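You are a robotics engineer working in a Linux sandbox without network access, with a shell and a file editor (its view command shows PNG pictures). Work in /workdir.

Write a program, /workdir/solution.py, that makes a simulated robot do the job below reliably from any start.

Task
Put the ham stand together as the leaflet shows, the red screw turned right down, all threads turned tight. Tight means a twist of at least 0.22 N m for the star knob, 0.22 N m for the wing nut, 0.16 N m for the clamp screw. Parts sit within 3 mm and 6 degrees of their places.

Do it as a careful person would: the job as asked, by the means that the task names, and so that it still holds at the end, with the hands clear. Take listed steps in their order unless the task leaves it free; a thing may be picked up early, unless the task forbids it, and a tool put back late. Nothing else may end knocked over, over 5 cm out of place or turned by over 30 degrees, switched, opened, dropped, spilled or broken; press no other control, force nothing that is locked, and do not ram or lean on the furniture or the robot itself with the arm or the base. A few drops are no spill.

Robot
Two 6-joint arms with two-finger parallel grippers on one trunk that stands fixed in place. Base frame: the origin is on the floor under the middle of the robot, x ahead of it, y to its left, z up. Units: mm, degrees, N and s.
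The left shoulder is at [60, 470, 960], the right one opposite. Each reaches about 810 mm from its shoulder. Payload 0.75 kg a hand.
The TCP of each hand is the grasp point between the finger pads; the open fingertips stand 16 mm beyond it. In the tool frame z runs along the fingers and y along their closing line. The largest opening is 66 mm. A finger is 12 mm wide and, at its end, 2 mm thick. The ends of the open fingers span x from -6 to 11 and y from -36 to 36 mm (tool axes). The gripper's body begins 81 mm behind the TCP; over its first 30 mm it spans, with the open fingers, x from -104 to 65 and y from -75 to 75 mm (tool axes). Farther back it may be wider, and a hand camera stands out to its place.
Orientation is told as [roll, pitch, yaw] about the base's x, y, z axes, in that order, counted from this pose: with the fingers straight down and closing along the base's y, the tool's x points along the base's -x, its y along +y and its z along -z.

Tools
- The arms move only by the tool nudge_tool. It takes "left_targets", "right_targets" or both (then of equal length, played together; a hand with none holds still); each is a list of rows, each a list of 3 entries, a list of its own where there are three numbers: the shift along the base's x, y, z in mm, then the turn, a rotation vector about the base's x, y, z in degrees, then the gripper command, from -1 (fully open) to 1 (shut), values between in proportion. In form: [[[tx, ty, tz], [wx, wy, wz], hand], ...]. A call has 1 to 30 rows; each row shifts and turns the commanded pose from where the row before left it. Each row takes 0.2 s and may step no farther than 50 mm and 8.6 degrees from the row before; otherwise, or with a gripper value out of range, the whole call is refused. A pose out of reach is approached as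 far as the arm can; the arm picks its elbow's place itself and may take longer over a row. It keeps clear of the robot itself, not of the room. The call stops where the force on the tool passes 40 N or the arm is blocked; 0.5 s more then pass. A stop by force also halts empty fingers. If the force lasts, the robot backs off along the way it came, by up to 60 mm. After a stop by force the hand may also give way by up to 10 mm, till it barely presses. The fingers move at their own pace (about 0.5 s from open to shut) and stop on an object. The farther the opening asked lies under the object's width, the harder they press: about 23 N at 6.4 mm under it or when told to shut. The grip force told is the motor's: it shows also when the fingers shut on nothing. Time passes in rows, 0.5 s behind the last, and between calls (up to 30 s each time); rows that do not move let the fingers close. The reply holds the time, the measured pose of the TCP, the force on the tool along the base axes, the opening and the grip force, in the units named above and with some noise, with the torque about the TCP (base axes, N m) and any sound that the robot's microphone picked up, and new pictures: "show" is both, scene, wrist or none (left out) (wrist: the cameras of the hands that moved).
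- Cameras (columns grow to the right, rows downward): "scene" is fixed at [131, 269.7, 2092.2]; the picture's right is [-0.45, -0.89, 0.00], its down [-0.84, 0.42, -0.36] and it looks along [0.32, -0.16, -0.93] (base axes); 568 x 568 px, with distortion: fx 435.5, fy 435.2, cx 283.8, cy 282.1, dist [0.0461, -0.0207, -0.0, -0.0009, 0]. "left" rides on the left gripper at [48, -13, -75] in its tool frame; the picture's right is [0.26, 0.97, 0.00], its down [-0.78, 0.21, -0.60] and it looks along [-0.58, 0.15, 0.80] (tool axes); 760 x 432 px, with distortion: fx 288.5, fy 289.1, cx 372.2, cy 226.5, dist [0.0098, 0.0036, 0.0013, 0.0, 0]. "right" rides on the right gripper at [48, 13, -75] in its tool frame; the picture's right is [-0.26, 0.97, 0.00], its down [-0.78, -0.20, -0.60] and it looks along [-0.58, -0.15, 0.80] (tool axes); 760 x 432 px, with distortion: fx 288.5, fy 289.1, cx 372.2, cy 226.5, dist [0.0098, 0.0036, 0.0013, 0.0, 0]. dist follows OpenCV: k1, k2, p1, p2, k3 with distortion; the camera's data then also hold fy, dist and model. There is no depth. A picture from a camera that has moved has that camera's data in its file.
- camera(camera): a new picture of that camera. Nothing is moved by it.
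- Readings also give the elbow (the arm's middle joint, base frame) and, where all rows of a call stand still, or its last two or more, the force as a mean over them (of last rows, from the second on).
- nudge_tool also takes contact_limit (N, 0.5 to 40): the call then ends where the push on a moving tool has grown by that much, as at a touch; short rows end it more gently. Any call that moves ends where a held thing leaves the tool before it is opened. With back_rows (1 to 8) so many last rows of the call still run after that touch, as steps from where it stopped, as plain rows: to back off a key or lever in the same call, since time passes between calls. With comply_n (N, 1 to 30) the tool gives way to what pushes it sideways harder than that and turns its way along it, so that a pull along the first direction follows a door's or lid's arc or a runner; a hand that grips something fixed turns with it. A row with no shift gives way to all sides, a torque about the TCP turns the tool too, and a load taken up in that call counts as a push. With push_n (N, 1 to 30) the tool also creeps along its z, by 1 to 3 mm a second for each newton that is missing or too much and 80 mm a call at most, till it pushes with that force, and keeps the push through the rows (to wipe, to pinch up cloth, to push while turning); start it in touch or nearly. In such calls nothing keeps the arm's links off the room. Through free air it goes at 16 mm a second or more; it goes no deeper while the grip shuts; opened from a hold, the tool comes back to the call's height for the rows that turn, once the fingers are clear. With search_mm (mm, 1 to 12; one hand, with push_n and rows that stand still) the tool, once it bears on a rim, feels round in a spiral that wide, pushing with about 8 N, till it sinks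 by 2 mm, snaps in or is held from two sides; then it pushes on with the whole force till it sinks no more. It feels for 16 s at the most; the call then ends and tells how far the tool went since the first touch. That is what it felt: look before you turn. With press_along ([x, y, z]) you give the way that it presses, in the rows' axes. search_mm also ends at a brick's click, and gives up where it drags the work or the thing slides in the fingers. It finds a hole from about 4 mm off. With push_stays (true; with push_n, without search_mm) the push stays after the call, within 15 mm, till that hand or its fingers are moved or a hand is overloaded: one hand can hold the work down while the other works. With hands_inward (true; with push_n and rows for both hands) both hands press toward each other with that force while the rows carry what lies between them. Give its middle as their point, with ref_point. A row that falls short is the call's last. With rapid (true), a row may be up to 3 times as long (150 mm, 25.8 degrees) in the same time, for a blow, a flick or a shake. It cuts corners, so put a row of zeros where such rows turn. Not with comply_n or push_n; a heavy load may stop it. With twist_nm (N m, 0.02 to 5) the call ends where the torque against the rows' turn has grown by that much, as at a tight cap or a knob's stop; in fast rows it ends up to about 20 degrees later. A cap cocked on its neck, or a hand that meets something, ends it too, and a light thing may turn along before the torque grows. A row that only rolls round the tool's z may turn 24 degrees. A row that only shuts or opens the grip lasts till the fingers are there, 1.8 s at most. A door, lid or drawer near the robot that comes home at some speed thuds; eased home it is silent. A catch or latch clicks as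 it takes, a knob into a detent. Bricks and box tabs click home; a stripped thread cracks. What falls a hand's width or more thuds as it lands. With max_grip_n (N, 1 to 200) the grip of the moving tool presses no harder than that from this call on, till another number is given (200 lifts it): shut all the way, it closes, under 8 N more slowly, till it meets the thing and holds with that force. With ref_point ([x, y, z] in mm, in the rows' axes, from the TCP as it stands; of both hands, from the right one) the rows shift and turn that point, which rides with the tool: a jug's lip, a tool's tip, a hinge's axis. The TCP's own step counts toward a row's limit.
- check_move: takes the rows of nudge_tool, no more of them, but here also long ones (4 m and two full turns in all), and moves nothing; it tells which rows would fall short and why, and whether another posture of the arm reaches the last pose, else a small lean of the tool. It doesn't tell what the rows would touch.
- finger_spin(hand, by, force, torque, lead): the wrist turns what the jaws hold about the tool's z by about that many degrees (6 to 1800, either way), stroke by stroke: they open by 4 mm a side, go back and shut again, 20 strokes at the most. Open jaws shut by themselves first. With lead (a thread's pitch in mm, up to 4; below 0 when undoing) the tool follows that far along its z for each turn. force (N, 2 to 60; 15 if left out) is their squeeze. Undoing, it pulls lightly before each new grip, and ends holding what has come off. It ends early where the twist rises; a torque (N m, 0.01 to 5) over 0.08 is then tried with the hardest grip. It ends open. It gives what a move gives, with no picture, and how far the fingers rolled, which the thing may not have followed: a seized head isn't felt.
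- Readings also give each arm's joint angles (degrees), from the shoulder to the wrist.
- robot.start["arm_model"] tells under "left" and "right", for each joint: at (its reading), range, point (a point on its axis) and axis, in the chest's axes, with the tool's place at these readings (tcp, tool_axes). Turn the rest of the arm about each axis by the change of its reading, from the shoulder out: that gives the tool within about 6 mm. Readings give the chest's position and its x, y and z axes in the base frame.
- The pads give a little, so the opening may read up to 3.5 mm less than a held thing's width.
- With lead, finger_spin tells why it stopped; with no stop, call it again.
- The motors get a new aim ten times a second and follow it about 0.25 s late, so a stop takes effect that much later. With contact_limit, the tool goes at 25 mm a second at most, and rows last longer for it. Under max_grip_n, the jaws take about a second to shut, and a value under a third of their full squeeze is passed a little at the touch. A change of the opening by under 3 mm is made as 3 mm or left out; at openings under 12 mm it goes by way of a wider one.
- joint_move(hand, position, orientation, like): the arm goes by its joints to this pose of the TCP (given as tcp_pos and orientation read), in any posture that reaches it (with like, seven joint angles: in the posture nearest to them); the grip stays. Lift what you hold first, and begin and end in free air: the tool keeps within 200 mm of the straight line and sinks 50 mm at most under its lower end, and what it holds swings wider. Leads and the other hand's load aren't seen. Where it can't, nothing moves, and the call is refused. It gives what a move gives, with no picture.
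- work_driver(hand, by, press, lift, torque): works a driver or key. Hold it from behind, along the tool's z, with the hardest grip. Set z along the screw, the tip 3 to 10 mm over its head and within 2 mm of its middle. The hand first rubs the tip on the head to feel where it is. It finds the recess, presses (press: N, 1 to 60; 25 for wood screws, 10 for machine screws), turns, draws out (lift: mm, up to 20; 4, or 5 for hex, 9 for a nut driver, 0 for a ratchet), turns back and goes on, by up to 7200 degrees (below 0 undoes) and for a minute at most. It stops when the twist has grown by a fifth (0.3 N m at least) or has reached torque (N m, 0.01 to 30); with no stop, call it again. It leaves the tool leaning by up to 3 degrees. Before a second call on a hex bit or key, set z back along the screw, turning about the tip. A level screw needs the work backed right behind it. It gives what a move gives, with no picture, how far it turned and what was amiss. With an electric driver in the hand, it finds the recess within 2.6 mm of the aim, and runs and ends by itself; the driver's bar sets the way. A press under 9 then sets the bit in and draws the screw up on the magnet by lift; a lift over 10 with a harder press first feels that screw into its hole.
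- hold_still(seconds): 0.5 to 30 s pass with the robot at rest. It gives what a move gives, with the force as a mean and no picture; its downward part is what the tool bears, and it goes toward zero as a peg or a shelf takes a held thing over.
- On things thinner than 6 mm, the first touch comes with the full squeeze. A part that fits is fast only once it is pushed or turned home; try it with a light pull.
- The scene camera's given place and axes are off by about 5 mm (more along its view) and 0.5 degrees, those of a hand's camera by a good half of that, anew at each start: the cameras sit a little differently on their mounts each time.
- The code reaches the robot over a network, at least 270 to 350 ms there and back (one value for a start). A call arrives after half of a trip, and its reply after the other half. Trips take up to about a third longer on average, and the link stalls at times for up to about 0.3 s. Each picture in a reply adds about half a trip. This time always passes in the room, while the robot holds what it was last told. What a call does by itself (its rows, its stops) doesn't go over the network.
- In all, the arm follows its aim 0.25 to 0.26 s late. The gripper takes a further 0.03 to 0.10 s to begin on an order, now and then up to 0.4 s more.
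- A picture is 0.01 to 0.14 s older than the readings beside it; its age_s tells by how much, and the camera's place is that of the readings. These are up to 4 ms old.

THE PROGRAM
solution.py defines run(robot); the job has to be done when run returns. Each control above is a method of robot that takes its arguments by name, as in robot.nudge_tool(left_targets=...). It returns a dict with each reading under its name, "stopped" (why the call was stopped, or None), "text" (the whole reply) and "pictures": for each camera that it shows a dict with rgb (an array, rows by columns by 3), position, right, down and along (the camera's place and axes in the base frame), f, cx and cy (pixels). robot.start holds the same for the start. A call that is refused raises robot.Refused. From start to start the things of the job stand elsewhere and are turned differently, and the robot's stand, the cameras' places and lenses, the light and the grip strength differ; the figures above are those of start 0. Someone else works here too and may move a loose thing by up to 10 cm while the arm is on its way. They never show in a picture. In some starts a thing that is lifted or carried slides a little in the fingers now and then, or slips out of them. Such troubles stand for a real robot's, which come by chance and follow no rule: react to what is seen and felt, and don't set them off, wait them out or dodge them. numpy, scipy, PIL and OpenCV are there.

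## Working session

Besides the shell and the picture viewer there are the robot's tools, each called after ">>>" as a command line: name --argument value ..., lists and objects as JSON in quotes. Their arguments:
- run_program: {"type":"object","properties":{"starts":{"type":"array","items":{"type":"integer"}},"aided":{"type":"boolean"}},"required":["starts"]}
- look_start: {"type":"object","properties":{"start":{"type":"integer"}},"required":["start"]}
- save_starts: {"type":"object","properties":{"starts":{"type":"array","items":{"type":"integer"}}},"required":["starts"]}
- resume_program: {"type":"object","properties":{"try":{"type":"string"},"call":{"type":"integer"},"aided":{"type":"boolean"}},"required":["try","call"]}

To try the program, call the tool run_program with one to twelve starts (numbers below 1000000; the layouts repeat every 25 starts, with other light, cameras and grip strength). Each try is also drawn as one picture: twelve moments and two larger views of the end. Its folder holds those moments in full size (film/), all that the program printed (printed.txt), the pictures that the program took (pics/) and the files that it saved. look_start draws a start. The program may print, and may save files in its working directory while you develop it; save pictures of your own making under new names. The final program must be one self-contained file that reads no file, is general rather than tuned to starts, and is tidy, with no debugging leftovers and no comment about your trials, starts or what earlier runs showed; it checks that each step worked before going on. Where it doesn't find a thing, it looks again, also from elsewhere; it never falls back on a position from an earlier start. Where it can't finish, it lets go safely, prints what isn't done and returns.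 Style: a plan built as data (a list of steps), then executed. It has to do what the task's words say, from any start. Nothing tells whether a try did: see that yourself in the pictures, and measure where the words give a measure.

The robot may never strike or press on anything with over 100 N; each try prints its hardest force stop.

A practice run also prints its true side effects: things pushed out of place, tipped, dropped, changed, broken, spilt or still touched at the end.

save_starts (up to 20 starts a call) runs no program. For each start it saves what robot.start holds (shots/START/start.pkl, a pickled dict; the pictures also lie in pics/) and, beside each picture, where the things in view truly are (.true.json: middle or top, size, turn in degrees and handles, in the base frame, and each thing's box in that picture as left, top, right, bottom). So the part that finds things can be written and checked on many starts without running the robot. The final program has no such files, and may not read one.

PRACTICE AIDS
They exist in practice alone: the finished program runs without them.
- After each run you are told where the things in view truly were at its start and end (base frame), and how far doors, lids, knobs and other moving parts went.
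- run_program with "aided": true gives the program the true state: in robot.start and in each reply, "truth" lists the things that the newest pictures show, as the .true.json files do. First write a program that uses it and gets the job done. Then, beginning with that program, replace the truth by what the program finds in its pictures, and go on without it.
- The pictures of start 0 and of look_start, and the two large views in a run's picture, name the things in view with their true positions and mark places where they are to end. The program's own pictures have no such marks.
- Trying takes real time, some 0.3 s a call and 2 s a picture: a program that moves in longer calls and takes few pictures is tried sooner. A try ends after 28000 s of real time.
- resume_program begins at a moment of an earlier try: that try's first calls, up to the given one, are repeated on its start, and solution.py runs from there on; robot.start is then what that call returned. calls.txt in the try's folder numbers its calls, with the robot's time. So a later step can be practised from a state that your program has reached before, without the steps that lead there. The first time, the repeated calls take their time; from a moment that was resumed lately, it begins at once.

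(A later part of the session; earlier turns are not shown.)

```bash
cd /workdir && cat src/65_grasps.py
```

```text
# ---------------------------------------------------------------------------------------------
# Grasps, and chains of them that bring a part from where it lies to its seat.
# ---------------------------------------------------------------------------------------------
@dataclass
class Pinch:
    """Where the pads meet a part: the point between them, their closing line, the width there and how poor a hold it is."""
    point: tuple
    line: tuple
    width: float
    penalty: float = 0.0
    off_seat: float = 0.0   # how much poorer it is for putting the part in
    gap: float = 13.0       # how much wider than the part the jaws are opened

    @property
    def opening(self):
        return min(self.width + self.gap, WIDEST)


NEVER = np.inf
PINCHES = {
    'ring': [Pinch((0, 0, 5.5), EY, 38), Pinch((0, 0, 7.7), EY, 38, 1), Pinch((0, 14, 5), EZ, 10, 3, 2)],
    'column': [Pinch((0, 0, 74), EY, 30, 0.5), Pinch((0, 0, 34), EY, 30)],
    'sleeve': [Pinch((0, 0, 15), EY, 18), Pinch((0, 0, 22), EY, 18, 0.5), Pinch((0, 3, 15), EZ, 30, 2, NEVER)],
    'yoke': [Pinch((0, 0, 7), EY, 26), Pinch((22, 0, 12), EY, 26, 0.5), Pinch((45, 0, 21), EY, 26, 4, NEVER),
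             Pinch((0, 4, 5.5), EZ, 11, 2, 2), Pinch((45, 4, 14), EZ, 28, 4, NEVER)],
    'bar': [Pinch((0, 0, 6), EY, 26), Pinch((0, 0, 8.5), EY, 26, 0.5), Pinch((20, 0, 7), EY, 26, 1.5, 1),
            Pinch((45, 0, 7), EY, 26, 5, NEVER), Pinch((0, 6, 6), EZ, 12, 2, 2)],
    'knob': [Pinch((0, 0, 21.5), EY, 29), Pinch((0, 0, 21.5), EX, 34, 1.5), Pinch((0, 0, 6), EY, 18, 2, NEVER)],
    'screw': [Pinch((0, 0, 38), EY, 25.5), Pinch((0, 0, 38), EX, 30, 1), Pinch((0, 0, 12), EY, 7.8, 3, NEVER)],
    'foot': [Pinch((0, 0, 20), EY, 24), Pinch((0, 0, 20), EX, 24), Pinch((0, 0, 5), EY, 44, 1),
             Pinch((24, 12, 4), EZ, 8, 4, NEVER)],
    'nut': [Pinch((0, 0, 6.5), EY, 16), Pinch((0, 5, 5), EZ, 10, 1, NEVER, gap=9), Pinch((0, 0, 15), EX, 40, 9, NEVER)],
    'cradle': [Pinch((0, 0, 31), EY, 38), Pinch((0, 0, 17), EX, 12, 2, NEVER), Pinch((0, 0, 10), EY, 12, 3, NEVER),
               Pinch((36, 11, 47), (-0.45, 0, 0.89), 5, 3, 2)],
    'dish': [Pinch((0, 0, 13), EY, 56), Pinch((22, 0, 13), EY, 56, 1), Pinch((54, 0, 13), EX, 2, 3)],
    'pin': [Pinch((0, 0, 46), EY, 12), Pinch((0, 0, 36), EY, 12)],
}
# How a part may be put down; all others upright.
RESTS = {'column': [UP, SIDE], 'yoke': [UP, SIDE], 'knob': [UP, SIDE], 'screw': [SIDE], 'cradle': [UP, SIDE], 'pin': [SIDE]}
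# Parts that fall upright when they are let go tipped on an edge: the ways in which that edge may lie, and how far out.
TIPPING = {'nut': ((-30, 0, 30), 8), 'yoke': ((0,), 13), 'bar': ((0,), 13), 'foot': ((0,), 22)}
BRUSH = 5.0             # so much of the jaws' opening may then brush the ground
PAD_MIDDLE, FINGERTIP = 2.5, 16.0
REGRASP = 7.0           # what it costs to put a part down and take it anew
HAPHAZARD = 60.0        # the same if it is not known how it will come to lie
SPOTS = ([(x, y, DECK) for x, y in ((-52, 20), (0, -55), (-52, 85), (52, 60), (0, 115), (52, -15), (-52, -15))]
         + [(-92, y, MAT_TOP) for y in (-60, -20, 20, 60, -170, 170)]
         + [(x, side * y, MAT_TOP) for x in (-75, -30, 30) for y in (270, 330, 390, 450) for side in (1, -1)])
SKEWS = [14 * np.array(steps) for steps in itertools.product(range(-2, 3), repeat=3) if norm(steps) <= 2]
ROUGH_SKIN = np.vstack([skin(HAND_BODY, 22.0), skin(fingers(40), 18.0)])
HOVER = 22.0            # how far over a seat's entry a part is brought first


@dataclass
class Grasp:
    pinch: Pinch
    hold: np.ndarray    # the tool in the part's frame
    penalty: float


@cache
def grasps(kind):
    """The ways to close the fingers on a part without touching it elsewhere."""
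    shape, found, body, jaws = PARTS[kind], [], Shape(HAND_BODY), cache(lambda opening: Shape(fingers(opening)))
    for pinch, side, pitch, (depth, penalty) in itertools.product(
            PINCHES[kind], (1, -1), np.arange(0, 360, 7.5), ((3.5, 1.2), (6.5, 0.3), (10, 0))):
        line = side * unit(np.array(pinch.line, float))
        if side < 0 and pinch.point[:2] == (0, 0) and line[2] == 0:
            continue
        along = turn(line * pitch) @ unit(np.cross(line, EY if abs(line[1]) < 0.9 else EX))
        axes = np.c_[np.cross(line, along), line, along]
        hold = pose(pinch.point - axes @ (PAD_MIDDLE, 0, FINGERTIP - depth), axes)
        part = apply(inverse(hold), shape.skin)
        touching = [(jaws(pinch.width + 2.5).distance(part), 0), (body.distance(part), 5)]
        coming = [(jaws(pinch.opening).distance(part + back * EZ), 1) for back in (10, 25)]
        if all(distance.min() > least for distance, least in touching + coming):
            found.append(Grasp(pinch, hold, pinch.penalty + penalty))
    return found


@cache
def twins(kind):
    """The motions that bring a part onto itself."""
    shape = PARTS[kind]
    turns = [spun(EZ, yaw) for yaw in np.arange(0, 360, 360 / (shape.symmetry or 24))]
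    return np.array(turns + [about(shape.middle, 180 * EX) @ other for other in turns if shape.flips])


@cache
def releases(kind, upright):
    """The poses in which a part can be let go, from the one in which it is to rest, and their penalties."""
    sides, edge = TIPPING[kind] if upright and kind in TIPPING else ((), 0)
    tips = [(np.eye(4), 0)] + [(pose(EZ) @ spun(EZ, side + half) @ about(-edge * EY, tilt * EX) @ spun(EZ, -side - half), penalty)
                               for side in sides for half in (0, 180) for tilt, penalty in ((26, 1), (32, 1.5), (38, 3.5))]
    return np.vstack([tip @ twins(kind) for tip, _ in tips]), np.repeat([penalty for _, penalty in tips], len(twins(kind)))


def resting(kind, rotation):
    """A part's pose when it is turned so and touches the ground with its middle over the origin."""
    shape = PARTS[kind]
    return pose(-rotation @ shape.middle * (1, 1, 0) - (shape.corners @ rotation[2]).min() * EZ, rotation)


def nearest_twin(kind, placement, like):
    """Of the poses that fill the same space, the one that is turned least from another."""
    poses = placement @ twins(kind)
    best = poses[np.sum(poses[:, :3, :3] * like[:3, :3], axis=(1, 2)).argmax()]
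    return best if PARTS[kind].symmetry else best @ spun(EZ, heading(like[:3, 0] @ best[:3, :3]))


def displacement(kind, first, second):
    """How far any point of a part moves from one pose to another."""
    return norm(apply(first, PARTS[kind].corners) - apply(nearest_twin(kind, second, first), PARTS[kind].corners), axis=1).max()


def squared(kind, placement):
    """A round part's pose, turned about its own axis so that its y lies level."""
    if PARTS[kind].symmetry or abs(placement[2, 2]) > 0.9995:
        return placement
    return placement @ spun(EZ, np.degrees(np.arctan2(placement[2, 1], placement[2, 0])))


def pick_risk(room, arm, tools, opening):
    return room.risk_along(arm, [tools, backed(tools, 15), backed(tools, 40), shifted(tools, 30 * EZ)], opening)


def seat_risk(room, arm, tools, opening, depth, free_fall):
    """For tools that hold a part where it is to rest: the risk of bringing it there, and how far above they let go."""
    falls = [fall for fall in (0, 3, 6, 10, 16, 25, 35, 50, 65) if fall <= free_fall]
    above = np.arange(depth + HOVER, falls[-1], -25)
    risk, best = room.risk_along(arm, [shifted(tools, up * EZ) for up in above], opening), np.full(len(tools), np.inf)
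    heights = np.zeros(len(tools))
    for fall in reversed(falls):
        some, there = np.isfinite(risk), shifted(tools, fall * EZ)
        risk[some] = np.maximum(risk[some], room.risk(arm, there[some], opening))
        total = risk + 0.5 * fall ** 0.5
        better = total < best
        total[better] += room.risk(arm, backed(there[better], 35), opening) / 2
        better = total < best
        best[better], heights[better] = total[better], fall
    return best, heights


def rough_risk(room, arm, tools, opening):
    """A quick guess at pick_risk for open ground."""
    risk = np.maximum(strain(arm.solve(tools)), strain(arm.solve(shifted(tools, 30 * EZ))))
    for relief, points, least, weight, fade in ((ground(), np.vstack(fingers(opening)), 0.9, 3, 1.5),
                                                (room.whole, np.vstack(HAND_BODY), 6, 15, 4),
                                                (room.things, ROUGH_SKIN, 9, 25, 4)):
        some = np.isfinite(risk)
        clearance = relief.clearance(tools[some], points)
        risk[some] += np.where(clearance > least, weight * np.exp(-abs(clearance) / fade), np.inf)
    return risk


@dataclass
class Pick:
    cost: float
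    arm: Arm
    grasp: Grasp
    tool: np.ndarray
    opening: float
    pose: np.ndarray        # the part's, as the twin that the grasp is meant for


@dataclass
class Drop:
    cost: float
    pose: np.ndarray        # where the part touches down
    fall: float             # how far above that it is let go
    rest: np.ndarray        # where it comes to rest
    is_seat: bool = False


class Planner:
    """Weighs the ways to bring one kind of part into the seat of a step."""

    def __init__(self, arms, room, step, seat):
        self.arms, self.room, self.step, self.seat = arms, room, step, seat
        self.grasps, self.twins, self.checked = grasps(step.kind), twins(step.kind), set()
        self.penalty = np.array([grasp.penalty for grasp in self.grasps])
        self.turns = np.array([spun(EZ, yaw) for yaw in range(0, 360, 15)]) if step.twist else self.twins
        self.seating = self.table(seat, lambda *how: seat_risk(*how, step.depth, step.free_fall)[0], self.turns).min(-1)
        self.seating += [grasp.pinch.off_seat for grasp in self.grasps]

    def table(self, placement, risk_of, turns, narrower=0):
        """Risks by arm, grasp and turn of a part that lies so."""
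        tools = squared(self.step.kind, placement) @ turns @ np.array([[grasp.hold] for grasp in self.grasps])
        openings = np.array([[grasp.pinch.opening] for grasp in self.grasps]) - narrower
        risks = np.full((len(self.arms), *tools.shape[:2]), np.inf)
        for (k, arm), opening in itertools.product(enumerate(self.arms), np.unique(openings)):
            some = (tools[..., 2, 2] < 0.05) & (openings == opening)
            if some.any():
                risks[k][some] = risk_of(self.room, arm, tools[some], opening)
        return risks

    @cached_property
    def spots(self):
        """Free places on flat ground, well apart; a shallow seat can be bridged."""
        radius, found = PARTS[self.step.kind].radius, []
        for spot in np.array(SPOTS + [(-15, RECESS_Y - 15, DECK)] * self.step.shallow, float):
            flat = np.ptp(ground().height(spot + lathe([(0.55 * radius, 0)]))) < 1
            if flat and self.are_free(shifted(self.rests, spot)).mean() > 0.3 and all(norm(spot - other) > 70 for other in found):
                found.append(spot)
        return found

    @cached_property
    def rests(self):
        kind = self.step.kind
        return np.array([resting(kind, rotation) for rotation in attitudes(kind, RESTS.get(kind, [UP]), 20)])

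    def are_free(self, poses):
        points = PARTS[self.step.kind].skin
        return (self.room.things.clearance(poses, points) > 10) & (ground().clearance(poses, points) > -1)

    @cached_property
    def placements(self):
        """Poses in which the part can rest on free, flat ground."""
        return [placement for spot in self.spots for placement in shifted(self.rests, spot)[self.are_free(shifted(self.rests, spot))]]

    def ways_via(self, placement, risk_of):
        """The risks, by arm and grasp, of putting the part down so and of taking it from there."""
        turns, penalties = releases(self.step.kind, placement[2, 2] > 0.99)
        risks = self.table(placement, risk_of, turns, BRUSH * (penalties > 0)) + penalties
        return risks.min(-1), risks[..., penalties == 0].min(-1)

    @cached_property
    def via(self):
        """The ways by all placements; they are guesses until a chain leads there."""
        return np.stack([self.ways_via(placement, rough_risk) for placement in self.placements], -1)

    def onward(self, entry):
        """What it costs to go on from each placement; entry() tells what it costs to get there."""
        while True:
            (putting, taking), held = self.via, self.seating
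            for _ in range(4):
                going = (taking + (self.penalty + held)[..., None]).reshape(-1, len(self.placements))
                lying = REGRASP + going.min(0)
                held = np.minimum(self.seating, (putting + lying).min(-1))
            chain = [np.argmin(entry() + lying)]
            for _ in range(3):
                grip = np.unravel_index(going[:, chain[-1]].argmin(), held.shape)
                if held[grip] < self.seating[grip]:
                    chain.append(np.argmin(putting[grip] + lying))
            if self.checked.issuperset(chain):
                return lying
            for k in set(chain) - self.checked:
                self.via[..., k] = self.ways_via(self.placements[k], pick_risk)
                self.checked.add(k)

    def square_pick(self, placement, risk_of, narrower, extra):
        picking = self.table(placement, risk_of, self.twins, narrower) + self.penalty[:, None] + extra
        costs = picking + np.minimum(self.seating[..., None], HAPHAZARD)
        if costs.min() > picking.min() + self.seating.min() + REGRASP and self.placements:
            lying = self.onward(lambda: (picking.min(-1)[..., None] + self.via[0]).min((0, 1)))
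            costs = np.minimum(costs, picking + (self.via[0] + lying).min(-1)[..., None])
        arm, k, twin = np.unravel_index(costs.argmin(), costs.shape)
        grasp, taken = self.grasps[k], squared(self.step.kind, placement) @ self.twins[twin]
        return Pick(costs.min(), self.arms[arm], grasp, taken @ grasp.hold, grasp.pinch.opening - narrower, taken)

    def pick(self, placement):
        """How best to take a part that lies so: squarely, else with barely open jaws, else askew for them to square it."""
        shape, best = PARTS[self.step.kind], self.square_pick(placement, pick_risk, 0, 0)

        def skew_risk(room, arm, tools, opening):
            risk, jaws = pick_risk(room, arm, tools, opening), Shape(fingers(opening))
            for k in np.nonzero(np.isfinite(risk))[0]:
                part = apply(inverse(tools[k]) @ placement, shape.skin)
                risk[k] += 0 if min(jaws.distance(part + back * EZ).min() for back in (0, 12)) > 1.5 else np.inf
            return risk

        for skew in sorted(SKEWS, key=norm):
            narrower, extra = (0, 4 + norm(skew) / 3) if skew.any() else (6, 3)
            if best.cost > self.seating.min() + REGRASP * (1 + skew.any()) + extra:
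                skewed = about(apply(placement, shape.bulk), placement[:3, :3] @ skew) @ placement
                other = self.square_pick(skewed, skew_risk, narrower, extra)
                if other.cost < best.cost:
                    best, other.pose = other, placement @ inverse(skewed) @ other.pose
        return best

    def drop(self, arm, hold, pinch, may_seat):
        """Where best to bring a part that is held so: into its seat, or to a place where it can be taken anew."""
        kind, poses = self.step.kind, self.seat @ self.turns
        risk, falls = seat_risk(self.room.lenient(), arm, poses @ hold, pinch.opening, self.step.depth, self.step.free_fall)
        k = risk.argmin()
        best = Drop(risk[k] + pinch.off_seat if may_seat else np.inf, poses[k], falls[k], poses[k], True)
        if best.cost > self.seating.min() + REGRASP and self.placements:
            ways = [releases(kind, placement[2, 2] > 0.99) for placement in self.placements]
            poses = np.vstack([squared(kind, placement) @ turns for placement, (turns, _) in zip(self.placements, ways)])
            places = np.repeat(np.arange(len(ways)), [len(turns) for turns, _ in ways])
            risk, falls = np.concatenate([penalties for _, penalties in ways]).astype(float), np.zeros(len(poses))
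            for some, opening, free_fall in ((risk == 0, pinch.opening, 6), (risk > 0, pinch.opening - BRUSH, 0)):
                more, falls[some] = seat_risk(self.room, arm, poses[some] @ hold, opening, 0, free_fall)
                risk[some] += more
            risk += self.onward(lambda: np.array([risk[places == k].min() for k in range(len(ways))]))[places]
            k = risk.argmin()
            best = min(best, Drop(risk[k], poses[k], falls[k], self.placements[places[k]]), key=lambda drop: drop.cost)
        return best if best.cost < HAPHAZARD else min(best, self.dump(arm, hold, pinch), key=lambda drop: drop.cost)

    def dump(self, arm, hold, pinch):
        """A way to put the part down as it comes, as near to its seat and as little tipped as may be."""
        kind = self.step.kind
        rotations = [aim(*how) @ hold[:3, :3].T for how in itertools.product(range(0, 360, 30), range(-60, 61, 15), (0, 45, 90, -45))]
        poses = np.array([shifted(resting(kind, rotation), spot) for spot in self.spots or SPOTS for rotation in rotations])
        risk, falls = seat_risk(self.room, arm, poses @ hold, pinch.opening, 0, 16)
        tipped = np.min([angle(poses[:, 2, :3], (twin @ np.r_[up, 0])[:3]) for up in RESTS.get(kind, [UP]) for twin in self.twins], axis=0)
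        risk += HAPHAZARD + tipped / 8 + norm((poses - self.seat)[:, :3, 3], axis=1) / 60 + 30 * ~self.are_free(poses)
        k = risk.argmin()
        return Drop(risk[k], poses[k], falls[k], poses[k])
```

```bash
cd /workdir && cat src/20_shapes.py src/35_room.py; tail -5 net7.log; cat export.py
```

```text
# ---------------------------------------------------------------------------------------------
# The kit. A part's frame has its origin in the middle of its underside and z up as it is built in.
# ---------------------------------------------------------------------------------------------
@dataclass
class Shape:
    """A union of convex pieces."""
    pieces: list
    mouths: list = field(default_factory=list)
    symmetry: int = 1       # turns about z that leave it the same; 0 for a round thing
    flips: bool = False     # whether it is the same upside down
    hollow: tuple = (0, 0)  # half the size of a cavity that is open at the top

    def __post_init__(self):
        self.corners = np.vstack(self.pieces)
        self.planes = [planes_of(piece) for piece in self.pieces]
        self.low, self.high = self.corners.min(0), self.corners.max(0)
        self.middle = (self.low + self.high) / 2
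        self.radius = norm(self.corners - self.middle, axis=1).max()

    @cached_property
    def bulk(self):
        """The middle of its volume."""
        return np.average([piece.mean(0) for piece in self.pieces], axis=0,
                          weights=[ConvexHull(piece).volume for piece in self.pieces])

    @cached_property
    def skin(self):
        points = skin(self.pieces, 4.0)
        return points[(abs(points[:, :2]) >= self.hollow).any(1) | (points[:, 2] < 2)]

    @cached_property
    def core(self):
        """Points well inside it."""
        return np.vstack([piece.mean(0) + share * (piece - piece.mean(0)) for piece in self.pieces for share in (0.2, 0.6)])

    @cached_property
    def edges(self):
        return np.vstack([edges_of(piece, 1.5 + self.radius / 40) for piece in self.pieces])

    @cached_property
    def rims(self):
        """Short stretches of the mouths' rims: the middle, the stretch, the way out of the hole and the way it faces."""
        rows = [np.r_[row, unit(row[:3] - rim.mean(0)), facing] for rim, facing in self.mouths
                for a, b in zip(rim, np.roll(rim, -1, 0)) for row in stretches(a, b, 2.5)]
        return np.reshape(rows, (-1, 12))

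    def hit(self, origin, rays):
        """How far along each ray from one point the shape is met."""
        nearest = np.full(len(rays), np.inf)
        for planes in self.planes:
            slope = rays @ planes[:, :3].T
            reach = -(planes[:, :3] @ origin + planes[:, 3]) / np.where(abs(slope) < 1e-9, 1e-9, slope)
            enter, leave = np.where(slope < -1e-9, reach, 0).max(1), np.where(slope >= -1e-9, reach, np.inf).min(1)
            nearest = np.where(enter < leave, np.minimum(nearest, enter), nearest)
        return nearest

    def distance(self, points):
        """How far points lie outside the shape (below zero: inside), at least."""
        return np.min([(points @ p[:, :3].T + p[:, 3]).max(-1) for p in self.planes], axis=0)


def square_mouth(half_x, half_y, z, y=0.0):
    return np.array([(1, 1, 0), (-1, 1, 0), (-1, -1, 0), (1, -1, 0)]) * (half_x, half_y, 0) + (0.0, y, z), EZ


WING = [(6, 1), (11.4, 1.7), (18.3, 8.5), (20, 15), (18, 19), (13, 19.6), (7.2, 10)]
PARTS = {
    'ring': Shape([lathe([(19, 0), (19, 10)])], through([0], 4.6, 10), 0, True),
    'column': Shape([lathe([(15, 0), (15, 12), (12, 14.5)]),
                     lathe([(12, 14.5), (13.6, 22), (15, 30), (14.4, 40), (12.9, 52), (12.5, 65)]),
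                     lathe([(12.5, 65), (15, 68), (15, 80)])], through([0], 4.6, 80), 0),
    'sleeve': Shape([lathe([(9, 0), (9, 30)])], through([0], 4.6, 30), 0, True),
    'yoke': Shape(copies(plate([(64, 0), (64, 28), (32, 28), (9, 11), (9, 0)], 13), 2)
                  + [box((-9, 9), (-13, 13), (0, 11))], through([-48, 48], 4.8, 28), 2),
    'bar': Shape([box((-64, 64), (-13, 13), (0, 12))],
                 through([-48, 48], 4.8, 12) + through([0], 4.3, 12), 2, True),
    'knob': Shape([lathe([(9, 0), (9, 16.3)])] + star(17, 13.2, 16.3, 27), [bore(0, 4.3, 0, -1)], 6),
    'screw': Shape([lathe([(3.1, 0), (3.9, 0.8), (3.9, 24.5)]), lathe([(8, 24.5), (8, 32.8)])]
                   + star(15, 11.2, 32.8, 43.1), [], 6),
    'foot': Shape([box((-60, 60), (-22, 22), (0, 8)), box((-12, 12), (-12, 12), (8, 28))],
                  through([-44, 44], 4.8, 8) + [square_mouth(6.5, 6.5, 28)], 2),
    'nut': Shape([lathe([(8, 0), (8, 10)])] + copies(plate(WING, 1.4), 2), through([0], 4.2, 10), 2),
    'cradle': Shape([box((-6, 6), (-6, 6), (0, 30))]
                    + copies(plate([(0, 29), (8, 29), (50, 51.5), (48.3, 55.5), (0, 33)], 19), 2), [], 2),
    'dish': Shape([np.vstack([prism(rounded(55, 28, 7), 4, 18), prism(rounded(52, 25, 6), 0, 0)])], [], 2, hollow=(52.5, 25.5)),
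    'pin': Shape([lathe([(5, 0), (6, 1), (6, 59), (5, 60)])], [], 0, True),
}

# The ways a part may be found lying, as the direction in its frame that points up.
UP, DOWN, SIDE = (0, 0, 1), (0, 0, -1), (0, 1, 0)
LIES = {'ring': [UP, SIDE], 'column': [UP, DOWN, SIDE], 'sleeve': [UP, SIDE], 'yoke': [UP, DOWN, SIDE],
        'bar': [UP, SIDE], 'knob': [UP, DOWN, SIDE], 'screw': [UP, DOWN, SIDE, (1, 1, 0)], 'foot': [UP, DOWN, SIDE, (1, 0, -4)],
        'nut': [UP, DOWN, SIDE, (1, 1.7, 0), (-1, 1.7, 0)], 'cradle': [UP, DOWN, SIDE, (-1.1, 0, 1)],
        'dish': [UP], 'pin': [UP, SIDE]}


def attitudes(kind, ups, step):
    """The distinct rotations, so many degrees apart, in which one of these directions of a part points up."""
    found, symmetry = [], PARTS[kind].symmetry
    for up in unit(np.array(ups, float)):
        period = 360 if abs(up[2]) < 1 else 360 / symmetry if symmetry else step
        found += [turn(yaw * EZ) @ turn(swing(up, EZ)) for yaw in np.arange(0, period, step)]
    return found


MAT_TOP, DECK = 8.0, 33.0
ROD_Y, ROD_X, ROD_TOP = 155.0, 48.0, 205.5
STUD_Y, STUD_X, STUD_TOP = -145.0, 44.0, 53.0
PIN_Y, PIN_X = -62.0, 55.0
RECESS_Y = 34.8
BOARD = Shape([box((-75, 75), (-200, 200), (MAT_TOP, DECK))],
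              [bore(x, 6.6, DECK, 1, PIN_Y) for x in (-PIN_X, PIN_X)] + [square_mouth(29, 56, DECK, RECESS_Y)])
SOCKETS = Shape([lathe([(6.6, DECK - 17), (6.6, DECK)], (x, PIN_Y)) for x in (-PIN_X, PIN_X)]
                + [box((-29, 29), (RECESS_Y - 56, RECESS_Y + 56), (DECK - 5, DECK))])
RODS, STUDS = ([lathe([(4, DECK), (4, top - 0.8), (3.2, top)], (side * x, y), 20) for side in (-1, 1)]
               for x, y, top in ((ROD_X, ROD_Y, ROD_TOP), (STUD_X, STUD_Y, STUD_TOP)))
POSTS = Shape(RODS + STUDS)
LEAFLET = Shape([plate([(-96.5, 0), (-95.5, 0), (53, 260), (52, 260)], 210)])     # its printed face
LEAFLET_STAND = plate([(-98, 0), (98, 0), (52, 266)], 212)

# One finger of a shut gripper, and the rest of the hand, in the tool's frame.
FINGER = [np.vstack([box((-2, 8.5), (0, 2), (16,)), box((-24, 21), (5, 27), (-45,))]),
          np.vstack([plate([(15 + 14 * np.cos(a), -53 + 14 * np.sin(a)) for a in np.radians(range(-30, 111, 20))], 10)
                     + (0, 15.5, 0), box((-35, 17), (6, 25), (-74,)), box((-30,), (5, 27), (-45,))])]
HAND_BODY = [box((-30, 22), (-75, 75), (-108, -76)), box((22, 65), (-24, 24), (-108, -73)),
             box((-125, -57), (-21, 21), (-145, -90)), box((-57, 12), (-21, 21), (-140, -108)),
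             lathe([(36, -137), (36, -215)], sides=12)]


def fingers(opening):
    return [(piece + (0, opening / 2, 0)) * (1, side, 1) for side in (-1, 1) for piece in FINGER]


# ---------------------------------------------------------------------------------------------
# What stands in the way.
# ---------------------------------------------------------------------------------------------
MAT = box((-110, 110), (-550, 550), (0, MAT_TOP))
WORKPLACE = [box((-134, 460), (-880, 880), (-30, 0)), MAT]
FITTINGS = ([lathe([(4.5, 0), (4.5, 19)], (70, y)) for y in (270, 340, 410, 470)]
            + [box((-22, 25), (y - 5, y + 5), (0, 16)) for y in (495, 445, -285, -335)]
            + [box((53, 87), (-414, -251), (0, 33)), box((54, 86), (-501, -469), (0, 25))]
            + [box((-86, -75), (y - 15, y + 15), (0, 25)) for y in (-115, 115)]
            + [box((-15, 15), (y - 5.5, y + 5.5), (0, 25)) for y in (-205.5, 205.5)])
CLUTTER = [box((395, 460), (-880, 880), (0, 330)), box((320, 400), (90, 880), (0, 330)),
           box((-130, 110), (600, 880), (0, 4)), box((-80, 60), (615, 880), (0, 35)), box((170, 330), (715, 880), (0, 35)),
           box((158, 330), (454, 690), (0, 16)), box((198, 330), (480, 660), (0, 55)), box((186, 330), (260, 434), (0, 16)),
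           box((155, 262), (133, 206), (0, 33)), box((160, 400), (-880, -685), (0, 25)), lathe([(72, 0), (72, 73)], (27, -690)),
           prism([(222, -530), (240, -680), (400, -680), (400, -505)], 0, 200)]
FURNITURE = Shape([MAT] + FITTINGS[4:10])
FINGER_SKIN = np.vstack([skin([np.vstack([FINGER[0][:4], (FINGER[0][:4] + FINGER[0][4:]) / 2])], 3.0),
                         skin(FINGER, 7.0)])
BODY_SKIN = skin(HAND_BODY, 11.0)
BODY_MARGIN = 5.0


def finger_skin(opening):
    return np.vstack([(FINGER_SKIN + (0, opening / 2, 0)) * (1, side, 1) for side in (-1, 1)])


class Relief:
    """Solids as seen from above: the height of what stands on each square millimetre."""
    CORNER, SIZE = np.array([-260, -880]), np.array([720, 1760])
    REACHES = (0, 1, 2, 4, 7, 12, 20)
    LINK_RADIUS = 42

    def __init__(self, solids, ground=None):
        top = np.full(self.SIZE, -400, np.float32) if ground is None else ground.top.copy()
        for solid in solids:
            self.stamp(top, solid)
        self.top, self.spread = top, None

    def stamp(self, top, solid):
        low = np.clip(np.floor(solid.min(0)[:2]) - self.CORNER, 0, self.SIZE).astype(int)
        high = np.clip(np.ceil(solid.max(0)[:2]) + 1 - self.CORNER, 0, self.SIZE).astype(int)
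        x, y = np.ogrid[low[0]:high[0], low[1]:high[1]]
        roof, floor = np.inf, -np.inf
        for a, b, c, d in planes_of(solid):
            height = -(a * (x + self.CORNER[0]) + b * (y + self.CORNER[1]) + d - 0.3) / (c if abs(c) > 1e-6 else 1e-6)
            roof, floor = (np.minimum(roof, height), floor) if c > -1e-6 else (roof, np.maximum(floor, height))
        patch = top[low[0]:high[0], low[1]:high[1]]
        np.maximum(patch, np.where(roof >= floor, roof - 0.3, -400), out=patch)

    def levels(self):
        """The relief, widened by each of the reaches and by the radius of the arm's links."""
        if self.spread is None:
            level, self.spread = np.round(self.top * 10).astype(np.int16), []
            for reach in range(self.REACHES[-1] + 1):
                if reach in self.REACHES:
                    self.spread.append(level.ravel())
                level = cv2.dilate(level, cv2.getStructuringElement((cv2.MORPH_CROSS, cv2.MORPH_RECT)[reach % 2], (3, 3)))
            side = 2 * (self.LINK_RADIUS - self.REACHES[-1]) - 9
            self.spread.append(cv2.dilate(level, np.ones((side, side), np.uint8)).ravel())
        return self.spread

    def cells(self, points):
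        x = np.clip((points[..., 0] + (0.5 - self.CORNER[0])).astype(np.int32), 0, self.SIZE[0] - 1)
        y = np.clip((points[..., 1] + (0.5 - self.CORNER[1])).astype(np.int32), 0, self.SIZE[1] - 1)
        return x * self.SIZE[1] + y

    def height(self, points, reach=0):
        return self.levels()[self.REACHES.index(reach)][self.cells(np.asarray(points))] / 10

    def lets_see(self, eyes, targets):
        """Whether nothing stands in the lines of sight, short of their last stretch."""
        eyes, targets = eyes[..., None, :], targets[..., None, :]
        line = eyes + (targets - eyes) * np.linspace(0, 0.8, 30)[:, None]
        return (line[..., 2] > self.height(line)).all(-1)

    def clearance(self, poses, points):
        """The room, up to 20 mm, that is left round some points in each of many poses (below zero: they touch)."""
        levels, rooms = self.levels(), []
        for some in np.array_split(np.float32(poses), len(poses) // 100 + 1):
            placed = carry(some, np.float32(points))
            cells, z = self.cells(placed), 10 * placed[..., 2]
            room = np.full(z.shape, float(self.REACHES[-1]), np.float32)
            near = z < levels[-2][cells] + 10 * self.REACHES[-1]
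            cells, z = cells[near], z[near]
            gaps = [reach ** 2 + (np.maximum(z - level[cells], 0) / 10) ** 2 for reach, level in zip(self.REACHES, levels[1:-1])]
            room[near] = np.minimum(np.sqrt(np.min(gaps, axis=0)), (z - levels[0][cells]) / 10)
            rooms.append(room.min(-1))
        return np.concatenate(rooms)

    def room_for(self, arm, joints, points=None):
        """The clearance of an arm in each of some postures, with these points (tool frame) beside its body."""
        tools = arm.place(joints)
        elbow, wrist, _ = links(joints + arm.offsets)
        line = apply(arm.base, elbow[:, None] + (wrist - elbow)[:, None] * np.linspace(0, 1, 12)[:, None])
        room = np.minimum((line[..., 2] - self.levels()[-1][self.cells(line)] / 10).min(-1) - self.LINK_RADIUS,
                          self.clearance(tools, BODY_SKIN) - BODY_MARGIN)
        return room if points is None else np.minimum(room, self.clearance(tools, points))


@cache
def ground():
    return Relief(WORKPLACE + BOARD.pieces)


@cache
def furnishings():
    return Relief(FITTINGS + CLUTTER)


class Room:
    """The ground, which the fingertips may come close to, and the things on it, which they should not."""

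    def __init__(self, solids, shunned=()):
        self.things, self.shunned = Relief(solids, furnishings()), shunned      # tool poses that have brought no luck
        self.whole = Relief([], ground())
        np.maximum(self.whole.top, self.things.top, out=self.whole.top)
        self.leniency = 0

    def lenient(self):
        """The same room for a hand that is committed to its hold, and may brush things."""
        room = copy.copy(self)
        room.leniency = 1.2
        return room

    def risk(self, arm, tools, opening):
        """How bad each of these tool poses is: infinite if out of reach or in touch with something."""
        joints, points = arm.solve(tools), finger_skin(opening)
        risk = strain(joints)
        for other in self.shunned:
            risk += 4 * np.exp(-np.sum(((tools - other) / (0.45, 0.45, 0.45, 15)) ** 2, axis=(1, 2)))
        for measure, least, weight, fade in ((lambda some: ground().clearance(tools[some], points), 0.8, 3, 1.5),
                                             (lambda some: self.whole.room_for(arm, joints[some]), 0, 5, 3),
                                             (lambda some: self.things.clearance(tools[some], points), 0.8, 10, 2.5)):
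            some = np.isfinite(risk)
            if some.any():
                room = measure(some)
                risk[some] += np.where(room > least - self.leniency, weight * np.exp(-np.maximum(room, 0) / fade), np.inf)
        return risk

    def risk_along(self, arm, stages, opening):
        """The worst risk that each of some tools meets in going through stages."""
        risk = np.zeros(len(stages[0]))
        for tools in stages:
            risk[leeway(arm.solve(tools)) <= 0] = np.inf
        for tools in stages:
            some = np.isfinite(risk)
            risk[some] = np.maximum(risk[some], self.risk(arm, tools[some], opening))
        return risk
28000 [0.7069 0.0402] [0.2608 0.0132] 12096
30000 [0.7156 0.0414] [0.2614 0.0134] 12844
32000 [0.7095 0.0412] [0.2573 0.0133] 13639
34000 [0.7099 0.0413] [0.2478 0.0136] 14440
36000 [0.7077 0.0406] [0.2771 0.0135] 15228
import sys,pickle,lzma,base64,textwrap,numpy as np
from train import quant
P=pickle.load(open(sys.argv[1],'rb')); step=float(sys.argv[2]); b=b''
for W in P:
    Q,s=quant(W,step); b+=np.float32([*(1,1,1,*W.shape)[-4:],s]).tobytes()+np.round(Q/s).astype(np.int8).tobytes()
z=lzma.compress(b,filters=[dict(id=lzma.FILTER_LZMA2,preset=9|lzma.PRESET_EXTREME,lc=0,lp=0,pb=0)]); t=base64.b85encode(z).decode()
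open('/workdir/src/99_weights.py','w').write('\n\n# The U-net\'s weights: 8-bit matrices, packed with LZMA and written in base 85.\nWEIGHTS = """\n'+'\n'.join(t[i:i+120] for i in range(0,len(t),120))+'\n"""\n'); print(len(b),len(t))
```

```bash
cd /workdir && grep -n "STEP\|CHECKPOINT" runs/026_start215/log.txt | cut -c1-100; grep -n "STEP 16" -A45 runs/026_start216/log.txt | cut -c1-220
```

```text
9:[152 368] CHECKPOINT next [0] cpu 55 mem 375
10:[152 368] STEP 0 cradle foot on the studs
25:[202 454] CHECKPOINT next [1] cpu 60 mem 375
26:[202 454] STEP 1 far wing nut
47:[267 586] CHECKPOINT next [1] cpu 79 mem 375
79:[410 916] CHECKPOINT next [2] cpu 86 mem 375
80:[410 916] STEP 2 near wing nut
101:[470 1019] CHECKPOINT next [2] cpu 98 mem 375
138:[623 1374] CHECKPOINT next [3] cpu 105 mem 375
139:[623 1374] STEP 3 cradle in its foot
154:[678 1463] CHECKPOINT next [4] cpu 110 mem 375
155:[678 1463] STEP 4 drip dish in the recess
169:[729 1567] CHECKPOINT next [5] cpu 115 mem 375
170:[729 1567] STEP 5 far steady pin
184:[770 1656] CHECKPOINT next [6] cpu 121 mem 375
185:[770 1656] STEP 6 near steady pin
199:[814 1746] CHECKPOINT next [7] cpu 126 mem 375
200:[814 1746] STEP 7 far foot ring
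214:[867 1850] CHECKPOINT next [8] cpu 135 mem 375
215:[867 1850] STEP 8 near foot ring
237:[959 2006] CHECKPOINT next [9] cpu 145 mem 375
238:[959 2006] STEP 9 far column
252:[1013 2108] CHECKPOINT next [10] cpu 152 mem 375
253:[1013 2108] STEP 10 near column
267:[1063 2201] CHECKPOINT next [11] cpu 157 mem 375
268:[1063 2201] STEP 11 yoke on the columns
295:[1159 2386] CHECKPOINT next [12] cpu 168 mem 375
296:[1159 2386] STEP 12 far spacer sleeve
310:[1207 2467] CHECKPOINT next [13] cpu 176 mem 375
311:[1207 2467] STEP 13 near spacer sleeve
325:[1250 2546] CHECKPOINT next [14] cpu 183 mem 375
326:[1250 2546] STEP 14 clamp bar
341:[1304 2645] CHECKPOINT next [15] cpu 189 mem 375
342:[1304 2645] STEP 15 far star knob
363:[1359 2749] CHECKPOINT next [15] cpu 200 mem 375
374:[1414 2946] CHECKPOINT next [16] cpu 202 mem 375
375:[1414 2946] STEP 16 near star knob
402:[1491 3088] CHECKPOINT next [16] cpu 214 mem 375
414:[1544 3276] CHECKPOINT next [17] cpu 216 mem 375
415:[1544 3276] STEP 17 red clamp screw
436:[1623 3418] CHECKPOINT next [17] cpu 224 mem 375
450:[1697 3656] CHECKPOINT next [3.5] cpu 226 mem 375
451:[1697 3656] STEP 3.50 cradle in its foot
455:[1708 3682] CHECKPOINT next [4.5] cpu 227 mem 375
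456:[1708 3682] STEP 4.50 drip dish in the recess
460:[1719 3716] CHECKPOINT next [5.5] cpu 228 mem 375
461:[1719 3716] STEP 5.50 far steady pin
465:[1728 3731] CHECKPOINT next [6.5] cpu 229 mem 375
466:[1728 3731] STEP 6.50 near steady pin
470:[1737 3746] CHECKPOINT next [] cpu 230 mem 375
408:[1459 3119] STEP 16 near star knob
409-[1463 3127]   board [-1.6  0.4  0.1]  yaw -0.04
410-[1465 3131]   locate v292 True moved 6.9 0.99/0.94 truth+1.5+1.0+0.0 tilt 0/0
411-[1468 3137]   locate v293 True moved 0.5 0.96/0.93 truth+1.6+0.8-0.4 tilt 0/0
412-[1468 3137]   pick left at [ 57. 263.  21.] cost 0.6 pinch 0 tilt 45 hold (-4.9 0.0 30.0|0 135 0)
413-[1481 3153]   hold v294 open 28.3/29.0 shift(tool) [-0.6  0.5 -0.4] [-0. -0.  0.] 0.76/0.93 truth+2.1+0.5-0.6 tilt 1/1
414-[1483 3157]   hold v295 open 28.3/29.0 shift(tool) [ 0.5 -0.3  0.4] [ 0.  1. -0.] 0.88/0.92 truth+1.5+1.3-0.2 tilt 0/1
415-[1483 3157]   board [-1.4  0.6  0.2]  yaw 0.01
416-[1487 3164]   enter True calls 4 tilt 45 off (0.2 0.3 -5.3|0 0 -0) F [ 4.8 -5.3  3.4]
417-[1489 3166]   hold v296 open 28.3/29.0 shift(tool) [-0.1 -0.1 -0. ] [ 0.  0. -0.] 0.90/0.91 truth+2.3+1.3+0.2 tilt 0/0
418-[1489 3166]   lower True fall 0.00 z 230
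419-[1489 3166]   let go at (-49.3 155.8 200.3|0 -0 -45) F [ 6.  -5.8  4. ]
420-[1503 3189]    ! board checked from afar (-0.0 0.0 -0.0|0 0 0)
421-[1503 3189]   board [0. 0. 0.]  yaw 0.00
422-[1503 3189]   confirm v301 True 0.75/0.90 (-1.6 0.7 0.6|0 -1 -46) truth+0.0+2.0+0.4 tilt 0/0
423-[1504 3191] CHECKPOINT next [16] cpu 194 mem 339
424-[1504 3191]   turning left tilt [47. 40. 40. 40. 40.] slant [0. 0. 0. 0. 0.] elbow [37. 59. 69. 63. 38.] span 120.00 h 7.1 to 0.0
425-[1508 3202]   rush 0 to 120 True open 29.20 M 0.04 F [-6.1  3.5 -3.2] [-0.5 -0.5 -3.3] [-0.7  0.3  2.5]  
426-[1509 3208]    ! None {'heard': 'thud'} swing_back work
427-[1521 3244]   thread v302 z 5.4->5.4 yaw -165->-165 0.03/0.01 truth+97.0+2.0-5.9 tilt 0/0
428-[1524 3249]    ! near star knob: it is not to be seen on its thread
429-[1535 3269]    ! board checked from afar (-0.0 0.0 -0.0|0 0 0)
430-[1535 3269]   board [0. 0. 0.]  yaw 0.00
431-[1545 3290]    ! board checked from afar (-0.0 0.0 -0.0|0 0 0)
432-[1545 3290]   board [0. 0. 0.]  yaw 0.00
433-[1545 3290]   locate v309 True moved 119.2 0.26/0.71 truth+2.6-0.4-6.1 tilt 0/115
434-[1545 3290]   confirm v312 False 0.26/0.71 (105.7 7.2 18.4|116 -44 -57) truth+2.6-0.4-6.1 tilt 0/115
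435-[1555 3310]    ! board checked from afar (-0.0 0.0 -0.0|0 0 0)
436-[1555 3310]   board [0. 0. 0.]  yaw 0.00
437-[1557 3316]   locate v318 True moved 34.3 0.56/0.84 truth+6.5+1.9-2.1 tilt 0/5
438-[1561 3327]   locate v319 True moved 5.3 0.68/0.87 truth+2.7+1.7-0.7 tilt 0/7
439-[1561 3327]   pick left at [ 46. 155. 207.] cost 2.8 pinch 0 tilt 67 hold (6.4 0.0 22.3|-0 -120 -0)
440-[1568 3338]   lifted [-18.  -0.   9.]
441-[1569 3338]   hold v320 open 28.3/29.0 shift(tool) [-0.6 -0.1 -0.2] [-0. -0.  0.] 0.73/0.94 truth+3.5+1.8-0.6 tilt 5/6
442-[1572 3342]   hold v321 open 30.9/29.0 shift(tool) [0.  0.9 4. ] [ 6. 15. -4.] 0.60/0.91 truth+4.8+2.1-0.5 tilt 24/14
443-[1573 3346]    ! stopped in row 9 (left hand): the held thing left the tool; the commanded pose is now the measured one {} travel go
444-[1573 3346]    ! near star knob: stopped in row 9 (left hand): the held thing left the tool; the commanded pose is now the measured one
445-[1575 3348]   hold v322 open 0.0/29.0 shift(tool) [0. 0. 0.] [0. 0. 0.] 0.56/0.00 truth+88.5+21.7-48.8 tilt 0/42
446-[1575 3348]    ! near star knob: the part has slipped out of the fingers
447-[1586 3370]    ! board checked from afar (-0.0 0.0 -0.0|0 0 0)
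448-[1586 3370]   board [0. 0. 0.]  yaw 0.00
449-[1586 3370]   search knob [-48.53 171.28 262.84]
450-[1590 3380] spot 2 views; odd [('knob', array([ 31., 327.,  22.]), 'truth+3.0+0.8-0.6 tilt 180/180')] missing []
451-[1590 3380]   searched knob 2 views; missing 0
452-[1592 3385]   locate v330 True moved 1.4 0.91/0.81 truth+2.6+1.4-1.0 tilt 180/180
453-[1596 3399]   locate v331 True moved 0.6 0.89/0.83 truth+2.3+1.5-0.5 tilt 180/180
```

```bash
cd /workdir && ls runs/026_start215 | grep -v "^v[0-9]\|^ck_" ; ls runs/026_start215/pics | head -5; ls runs/026_start215/pics | wc -l; head -c 900 runs/026_start215/calls.txt; echo; sed -n 200,204p runs/026_start215/calls.txt | cut -c1-400; df -h /workdir | tail -1; grep -c "checked from afar" runs/026_start215/log.txt; grep "STEP\|afar" runs/026_start215/log.txt | cut -c1-70 | grep -B1 afar
```

```text
calls.txt
film
film.png
log.txt
pics
printed.txt
rec.pkl
solution.py
000_left.json
000_left.png
000_right.json
000_right.png
000_scene.json
696
1 3.9 s nudge_tool
2 7.7 s nudge_tool
3 11.7 s nudge_tool
4 12.0 s camera
5 14.2 s nudge_tool
6 14.5 s camera
7 16.7 s nudge_tool
8 17.0 s camera
9 23.0 s nudge_tool
10 27.2 s nudge_tool
11 27.5 s camera
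12 29.7 s nudge_tool
13 30.0 s camera
14 32.1 s nudge_tool
15 32.5 s camera
16 38.5 s nudge_tool
17 42.8 s nudge_tool
18 43.8 s nudge_tool
19 44.1 s camera
20 46.9 s nudge_tool
21 47.2 s camera
22 51.5 s nudge_tool
23 51.8 s camera
24 55.4 s nudge_tool
25 55.7 s camera
26 59.1 s nudge_tool
27 59.4 s camera
28 62.8 s nudge_tool
29 63.1 s camera
30 65.5 s nudge_tool
31 65.8 s camera
32 68.4 s nudge_tool
33 68.7 s camera
34 72.5 s nudge_tool
35 72.8 s camera
36 78.0 s nudge_tool
37 78.3 s camera
38 80.5 s nudge_tool
39 80.8 s camera
40 86.8 s nudge_tool
41 87.1 s camera
42 95.9 s nudge_tool
43 99.3 s nudge_tool
44 100.3 s nudge_tool
45 100.6 s camera
46 103.0 s nudge_tool
47 103.3 s camera

200 451.7 s nudge_tool
201 452.0 s camera
202 453.5 s nudge_tool
203 455.2 s nudge_tool
204 455.6 s camera
/dev/vda        252G   14G   68G  17% /
1
[1250 2546] STEP 14 clamp bar
[1303 2643]    ! board checked from afar (0.0 0.0 -0.0|0 0 0)
```

```bash
cd /workdir && cat dev.py | head -60; cat th.py; cat calls.py; ls runs | tail -12
```

```text
import glob,sys
for f in sorted(glob.glob('/workdir/src/*.py'))+['/workdir/dev_log.py']: exec(compile(open(f).read(),f,'exec'))
class Fake:
    def __init__(s,start): s.start=start
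def loadrun(run):
    D=pickle.load(open(f'/workdir/runs/{run}/data.pkl','rb')); arms={h:Arm(Fake(D['start']),h) for h in SHOULDERS}; V=[]
    for a in arms.values(): a.base=shifted(a.base,-D['W'])
    for s in D['shots']:
        p=dict(s['pic'],rgb=cv2.imread(f'/workdir/runs/{run}/'+s['file'])[...,::-1].copy())
        if s['side']=='scene': v=View(p,arms['left'],arms['left'].joints,0); v.arm=None
        else: a=arms[s['side']]; a.opening=s['opening']; v=View(p,a,s['joints'],a.opening)
        v.shot=s; V.append(v)
    return D,arms,V
def sheet(ims,cols,k=1,name='view/a.png'):
    ims=[cv2.resize(i,None,fx=k,fy=k,interpolation=cv2.INTER_AREA if k<1 else cv2.INTER_CUBIC) for i in ims]
    while len(ims)%cols: ims.append(np.zeros_like(ims[0]))
    cv2.imwrite('/workdir/'+name,np.vstack([np.hstack(ims[i:i+cols]) for i in range(0,len(ims),cols)])[...,::-1])
def loadcal(run):
    D,arms,V=loadrun(run); out,P=pickle.load(open(f'/workdir/runs/{run}/cal.pkl','rb'))
    for h,a in arms.items(): a.base,a.offsets,a.mount,a.X=out[h]
    for v,p in zip(V,P): v.pose=p
    return D,arms,V
def rect(v,o,u,w,W,H,k=4,gain=1.2,grid=10):
    a,b=np.meshgrid((np.arange(int(W*k))+.5)/k-W/2,H/2-(np.arange(int(H*k))+.5)/k)
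    uv=v.project(np.array(o)+a[...,None]*np.array(u)+b[...,None]*np.array(w)).astype('f')
    im=cv2.remap(v.rgb,uv[...,0],uv[...,1],cv2.INTER_CUBIC); im=(255*np.clip(im/255*gain,0,1)**.8).astype(np.uint8); ov=im.copy()
    for t in range(-900,901,grid) if grid else []:
        X_=int((t+W/2)*k); Y_=int((H/2-t)*k); col=(255,0,0) if t==0 else (0,255,255)
        cv2.line(ov,(X_,0),(X_,im.shape[0]),col,1); cv2.line(ov,(0,Y_),(im.shape[1],Y_),col,1)
    return cv2.addWeighted(im,.75,ov,.25,0)
def grad_border(view,kind,uv,n,is_rim,rg):
    rg=round(float(np.median(rg))*4)/4
    if not hasattr(view,'soft'): view.soft=cv2.GaussianBlur(np.sqrt(view.rgb.astype('f')/255),(0,0),.7)
    d=np.arange(-rg-1,rg+1.01,.25); Q=uv[:,None]+n[:,None]*d[:,None]; tt=np.c_[-n[:,1],n[:,0]][:,None]
    prof=np.mean([cv2.remap(view.soft,(Q+tt*k)[...,0].astype('f'),(Q+tt*k)[...,1].astype('f'),cv2.INTER_CUBIC) for k in (-1.5,0,1.5)],0)
    g=np.linalg.norm(prof[:,4:]-prof[:,:-4],axis=2); d=d[2:-2]; j=(g*np.exp(-.5*(d/rg)**2)).argmax(1); r=np.arange(len(j))
    for _ in range(4): j=np.clip(j,1,len(d)-2); j=j+np.stack([g[r,j-1],g[r,j],g[r,j+1]]).argmax(0)-1
    return d[j],np.minimum(g[r,j]/.05,1)*(j>0)*(j<len(d)-1)
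def draw(v,items,centre=None,sz=(100,100),k=3,gain=1.3):
    c=v.project(np.array(centre,float)) if centre is not None else np.array(sz)/2
    M=np.array([[k,0,(sz[0]/2-c[0])*k],[0,k,(sz[1]/2-c[1])*k]])
    im=cv2.warpAffine(np.clip(v.rgb*gain,0,255).astype(np.uint8),M,(int(sz[0]*k),int(sz[1]*k)),flags=cv2.INTER_CUBIC)
    for sh,T in items:
        o=outline(sh,T,v)
        for u,h in zip(o[1]*k+M[:,2],o[4]): cv2.circle(im,(int(u[0]*8),int(u[1]*8)),7,(255,0,255) if h else (0,255,0),-1,cv2.LINE_AA,3)
    return im
RUNS=sorted(f.split('/')[-2] for f in glob.glob('/workdir/runs/01[0-2]*/data.pkl'))
def loadal(run):
    D,arms,V=loadrun(run); out,P=pickle.load(open(f'/workdir/runs/{run}/cal2.pkl','rb')); D['W']=D['W']+[0,-3,0]
    for h,a in arms.items(): a.base,a.offsets,a.mount,a.X=out[h]
    for v,p in zip(V,P): v.pose=p
    return D,arms,V
def truth_poses(t,W):
    sh=PARTS[KIND[t['name']]]; c=np.array(t['centre'])-W; sz=np.array(t['size']); H=t['foot_top_z'][1]-t['foot_top_z'][0]
    if t['tilt']==0: Rs=[turn([0,0,t['yaw']])]
    else:
        a=np.radians(np.arange(0,360,1.)); tl=np.radians(t['tilt']); up=np.c_[np.sin(tl)*np.cos(a),np.sin(tl)*np.sin(a),np.cos(tl)+0*a]
        Rs=[]; ok=abs(abs(up)@sz-H); good=np.nonzero(ok<max(1.2,ok.min()+.3))[0]; keep=[]
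        for i in sorted(good,key=lambda i:ok[i]):
            if all(angle(up[i],up[j])>5 for j in keep): keep.append(i)
# candidates of Held.check on recorded views -> cand.pkl
from dev import *
cv2.setNumThreads(1); out=[]
def mk(s):
    b=Bench.__new__(Bench); b.parts=[Part(k,T,se) for k,T,se,i in s['parts']]; b.board=s['board']; b.scenery=s['scenery']; b.shunned=[]; return b
if __name__=='__main__':
  for run,cut in (('025_start147',999),('025_start140',999),('025_start138',999),('025_start146',999),('025_start141',118),('025_start132',400)):
    R=rec(run)
    for s in R['shots'][:cut]:
        if not s['tag'].startswith('check') or not s['held']: continue
        i,hold,pinch=s['held']; b=mk(s); part=b.parts[[p[3] for p in s['parts']].index(i)]; kind=part.kind
        if s['opening']<pinch['width']-7 or s['opening']<.7: continue
        v=shot(run,R,s['no']); tool=v.tool; part.pose=tool@inverse(hold); WB=R['WB']+((17,7,0) if run[-3:]=='132' and s['no']>106 else 0)
        C=[np.array(t['centre'])-WB for t in s['truth'] if KIND.get(t['name'])==kind]
        if not C: continue
        c=min(C,key=lambda c:norm(c-part.centre)); e0=norm(c-part.centre)
        if e0>45 or e0<2.5 and s['no']%3: continue
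        bl=b.blockers(part.centre,part); b.expect(kind,[v])
        fitted=lambda h,sp,re,sharp=True:refine({kind:part.shape},tool@inverse(h),[v],sp,re,bl,tool[:3,:3]@SIGHT_AXES,sharp=sharp)
        down=unit(-tool[2,:3]*(1,0,1))
        sl=[hold@pose(-x) for x in (0*down,4*EX,-4*EX,5*down,11*down,19*down,-8*down,-20*down)]+[hold@about(PADS.mean(0),a*d*EY) for d in (8,18,32,55) for a in (-1,1)]
        sl=[hold]+[inverse(fitted(x,(4,.5,2,1.5,8,1.5),re,sh).pose)@tool for x in sl for re,sh in (((4,2.5,1.5),True),((8,5,3,2),False))]
        fits=[fitted(h,(.7,.3,.3,.7,1.2,.7),(1.8,1.2,.9)) for h in sl]; judge(kind,fits,[v],bl,part.centre)
        out.append(dict(run=run,no=s['no'],kind=kind,e0=e0,rows=np.array([(f.share,f.overlap,Held.slid(None,h,hold),norm(apply(f.pose,part.shape.middle)-c)) for f,h in zip(fits,sl)])))
    pickle.dump(out,open('cand.pkl','wb')); print(run,len(out),flush=True)
from dev import *
R=rec(sys.argv[1]); a,b=map(int,sys.argv[2:4])
for n,name,k,r in R['log']:
    if a<=n<=b:
        if name=='camera': print(n,'cam',[s['no'] for s in R['shots'] if s['n']==n]); continue
        h='right' if 'right_targets' in k else 'left'; rows=k[h+'_targets']
        print(n,len(rows),np.sum([x[0] for x in rows],0).round(1),np.sum([x[1] for x in rows],0).round(),'->',np.array(r[h+'_tcp_pos'])-R['WB'],r[h+'_orientation'],'F',r[h+'_ft_force'],r[h+'_opening'],r['stopped'] and r['stopped'][:20] or '')
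024_start107
024_start110
024_start118
024_start122
025_start132
025_start138
025_start140
025_start141
025_start146
025_start147
026_start215
026_start216
```

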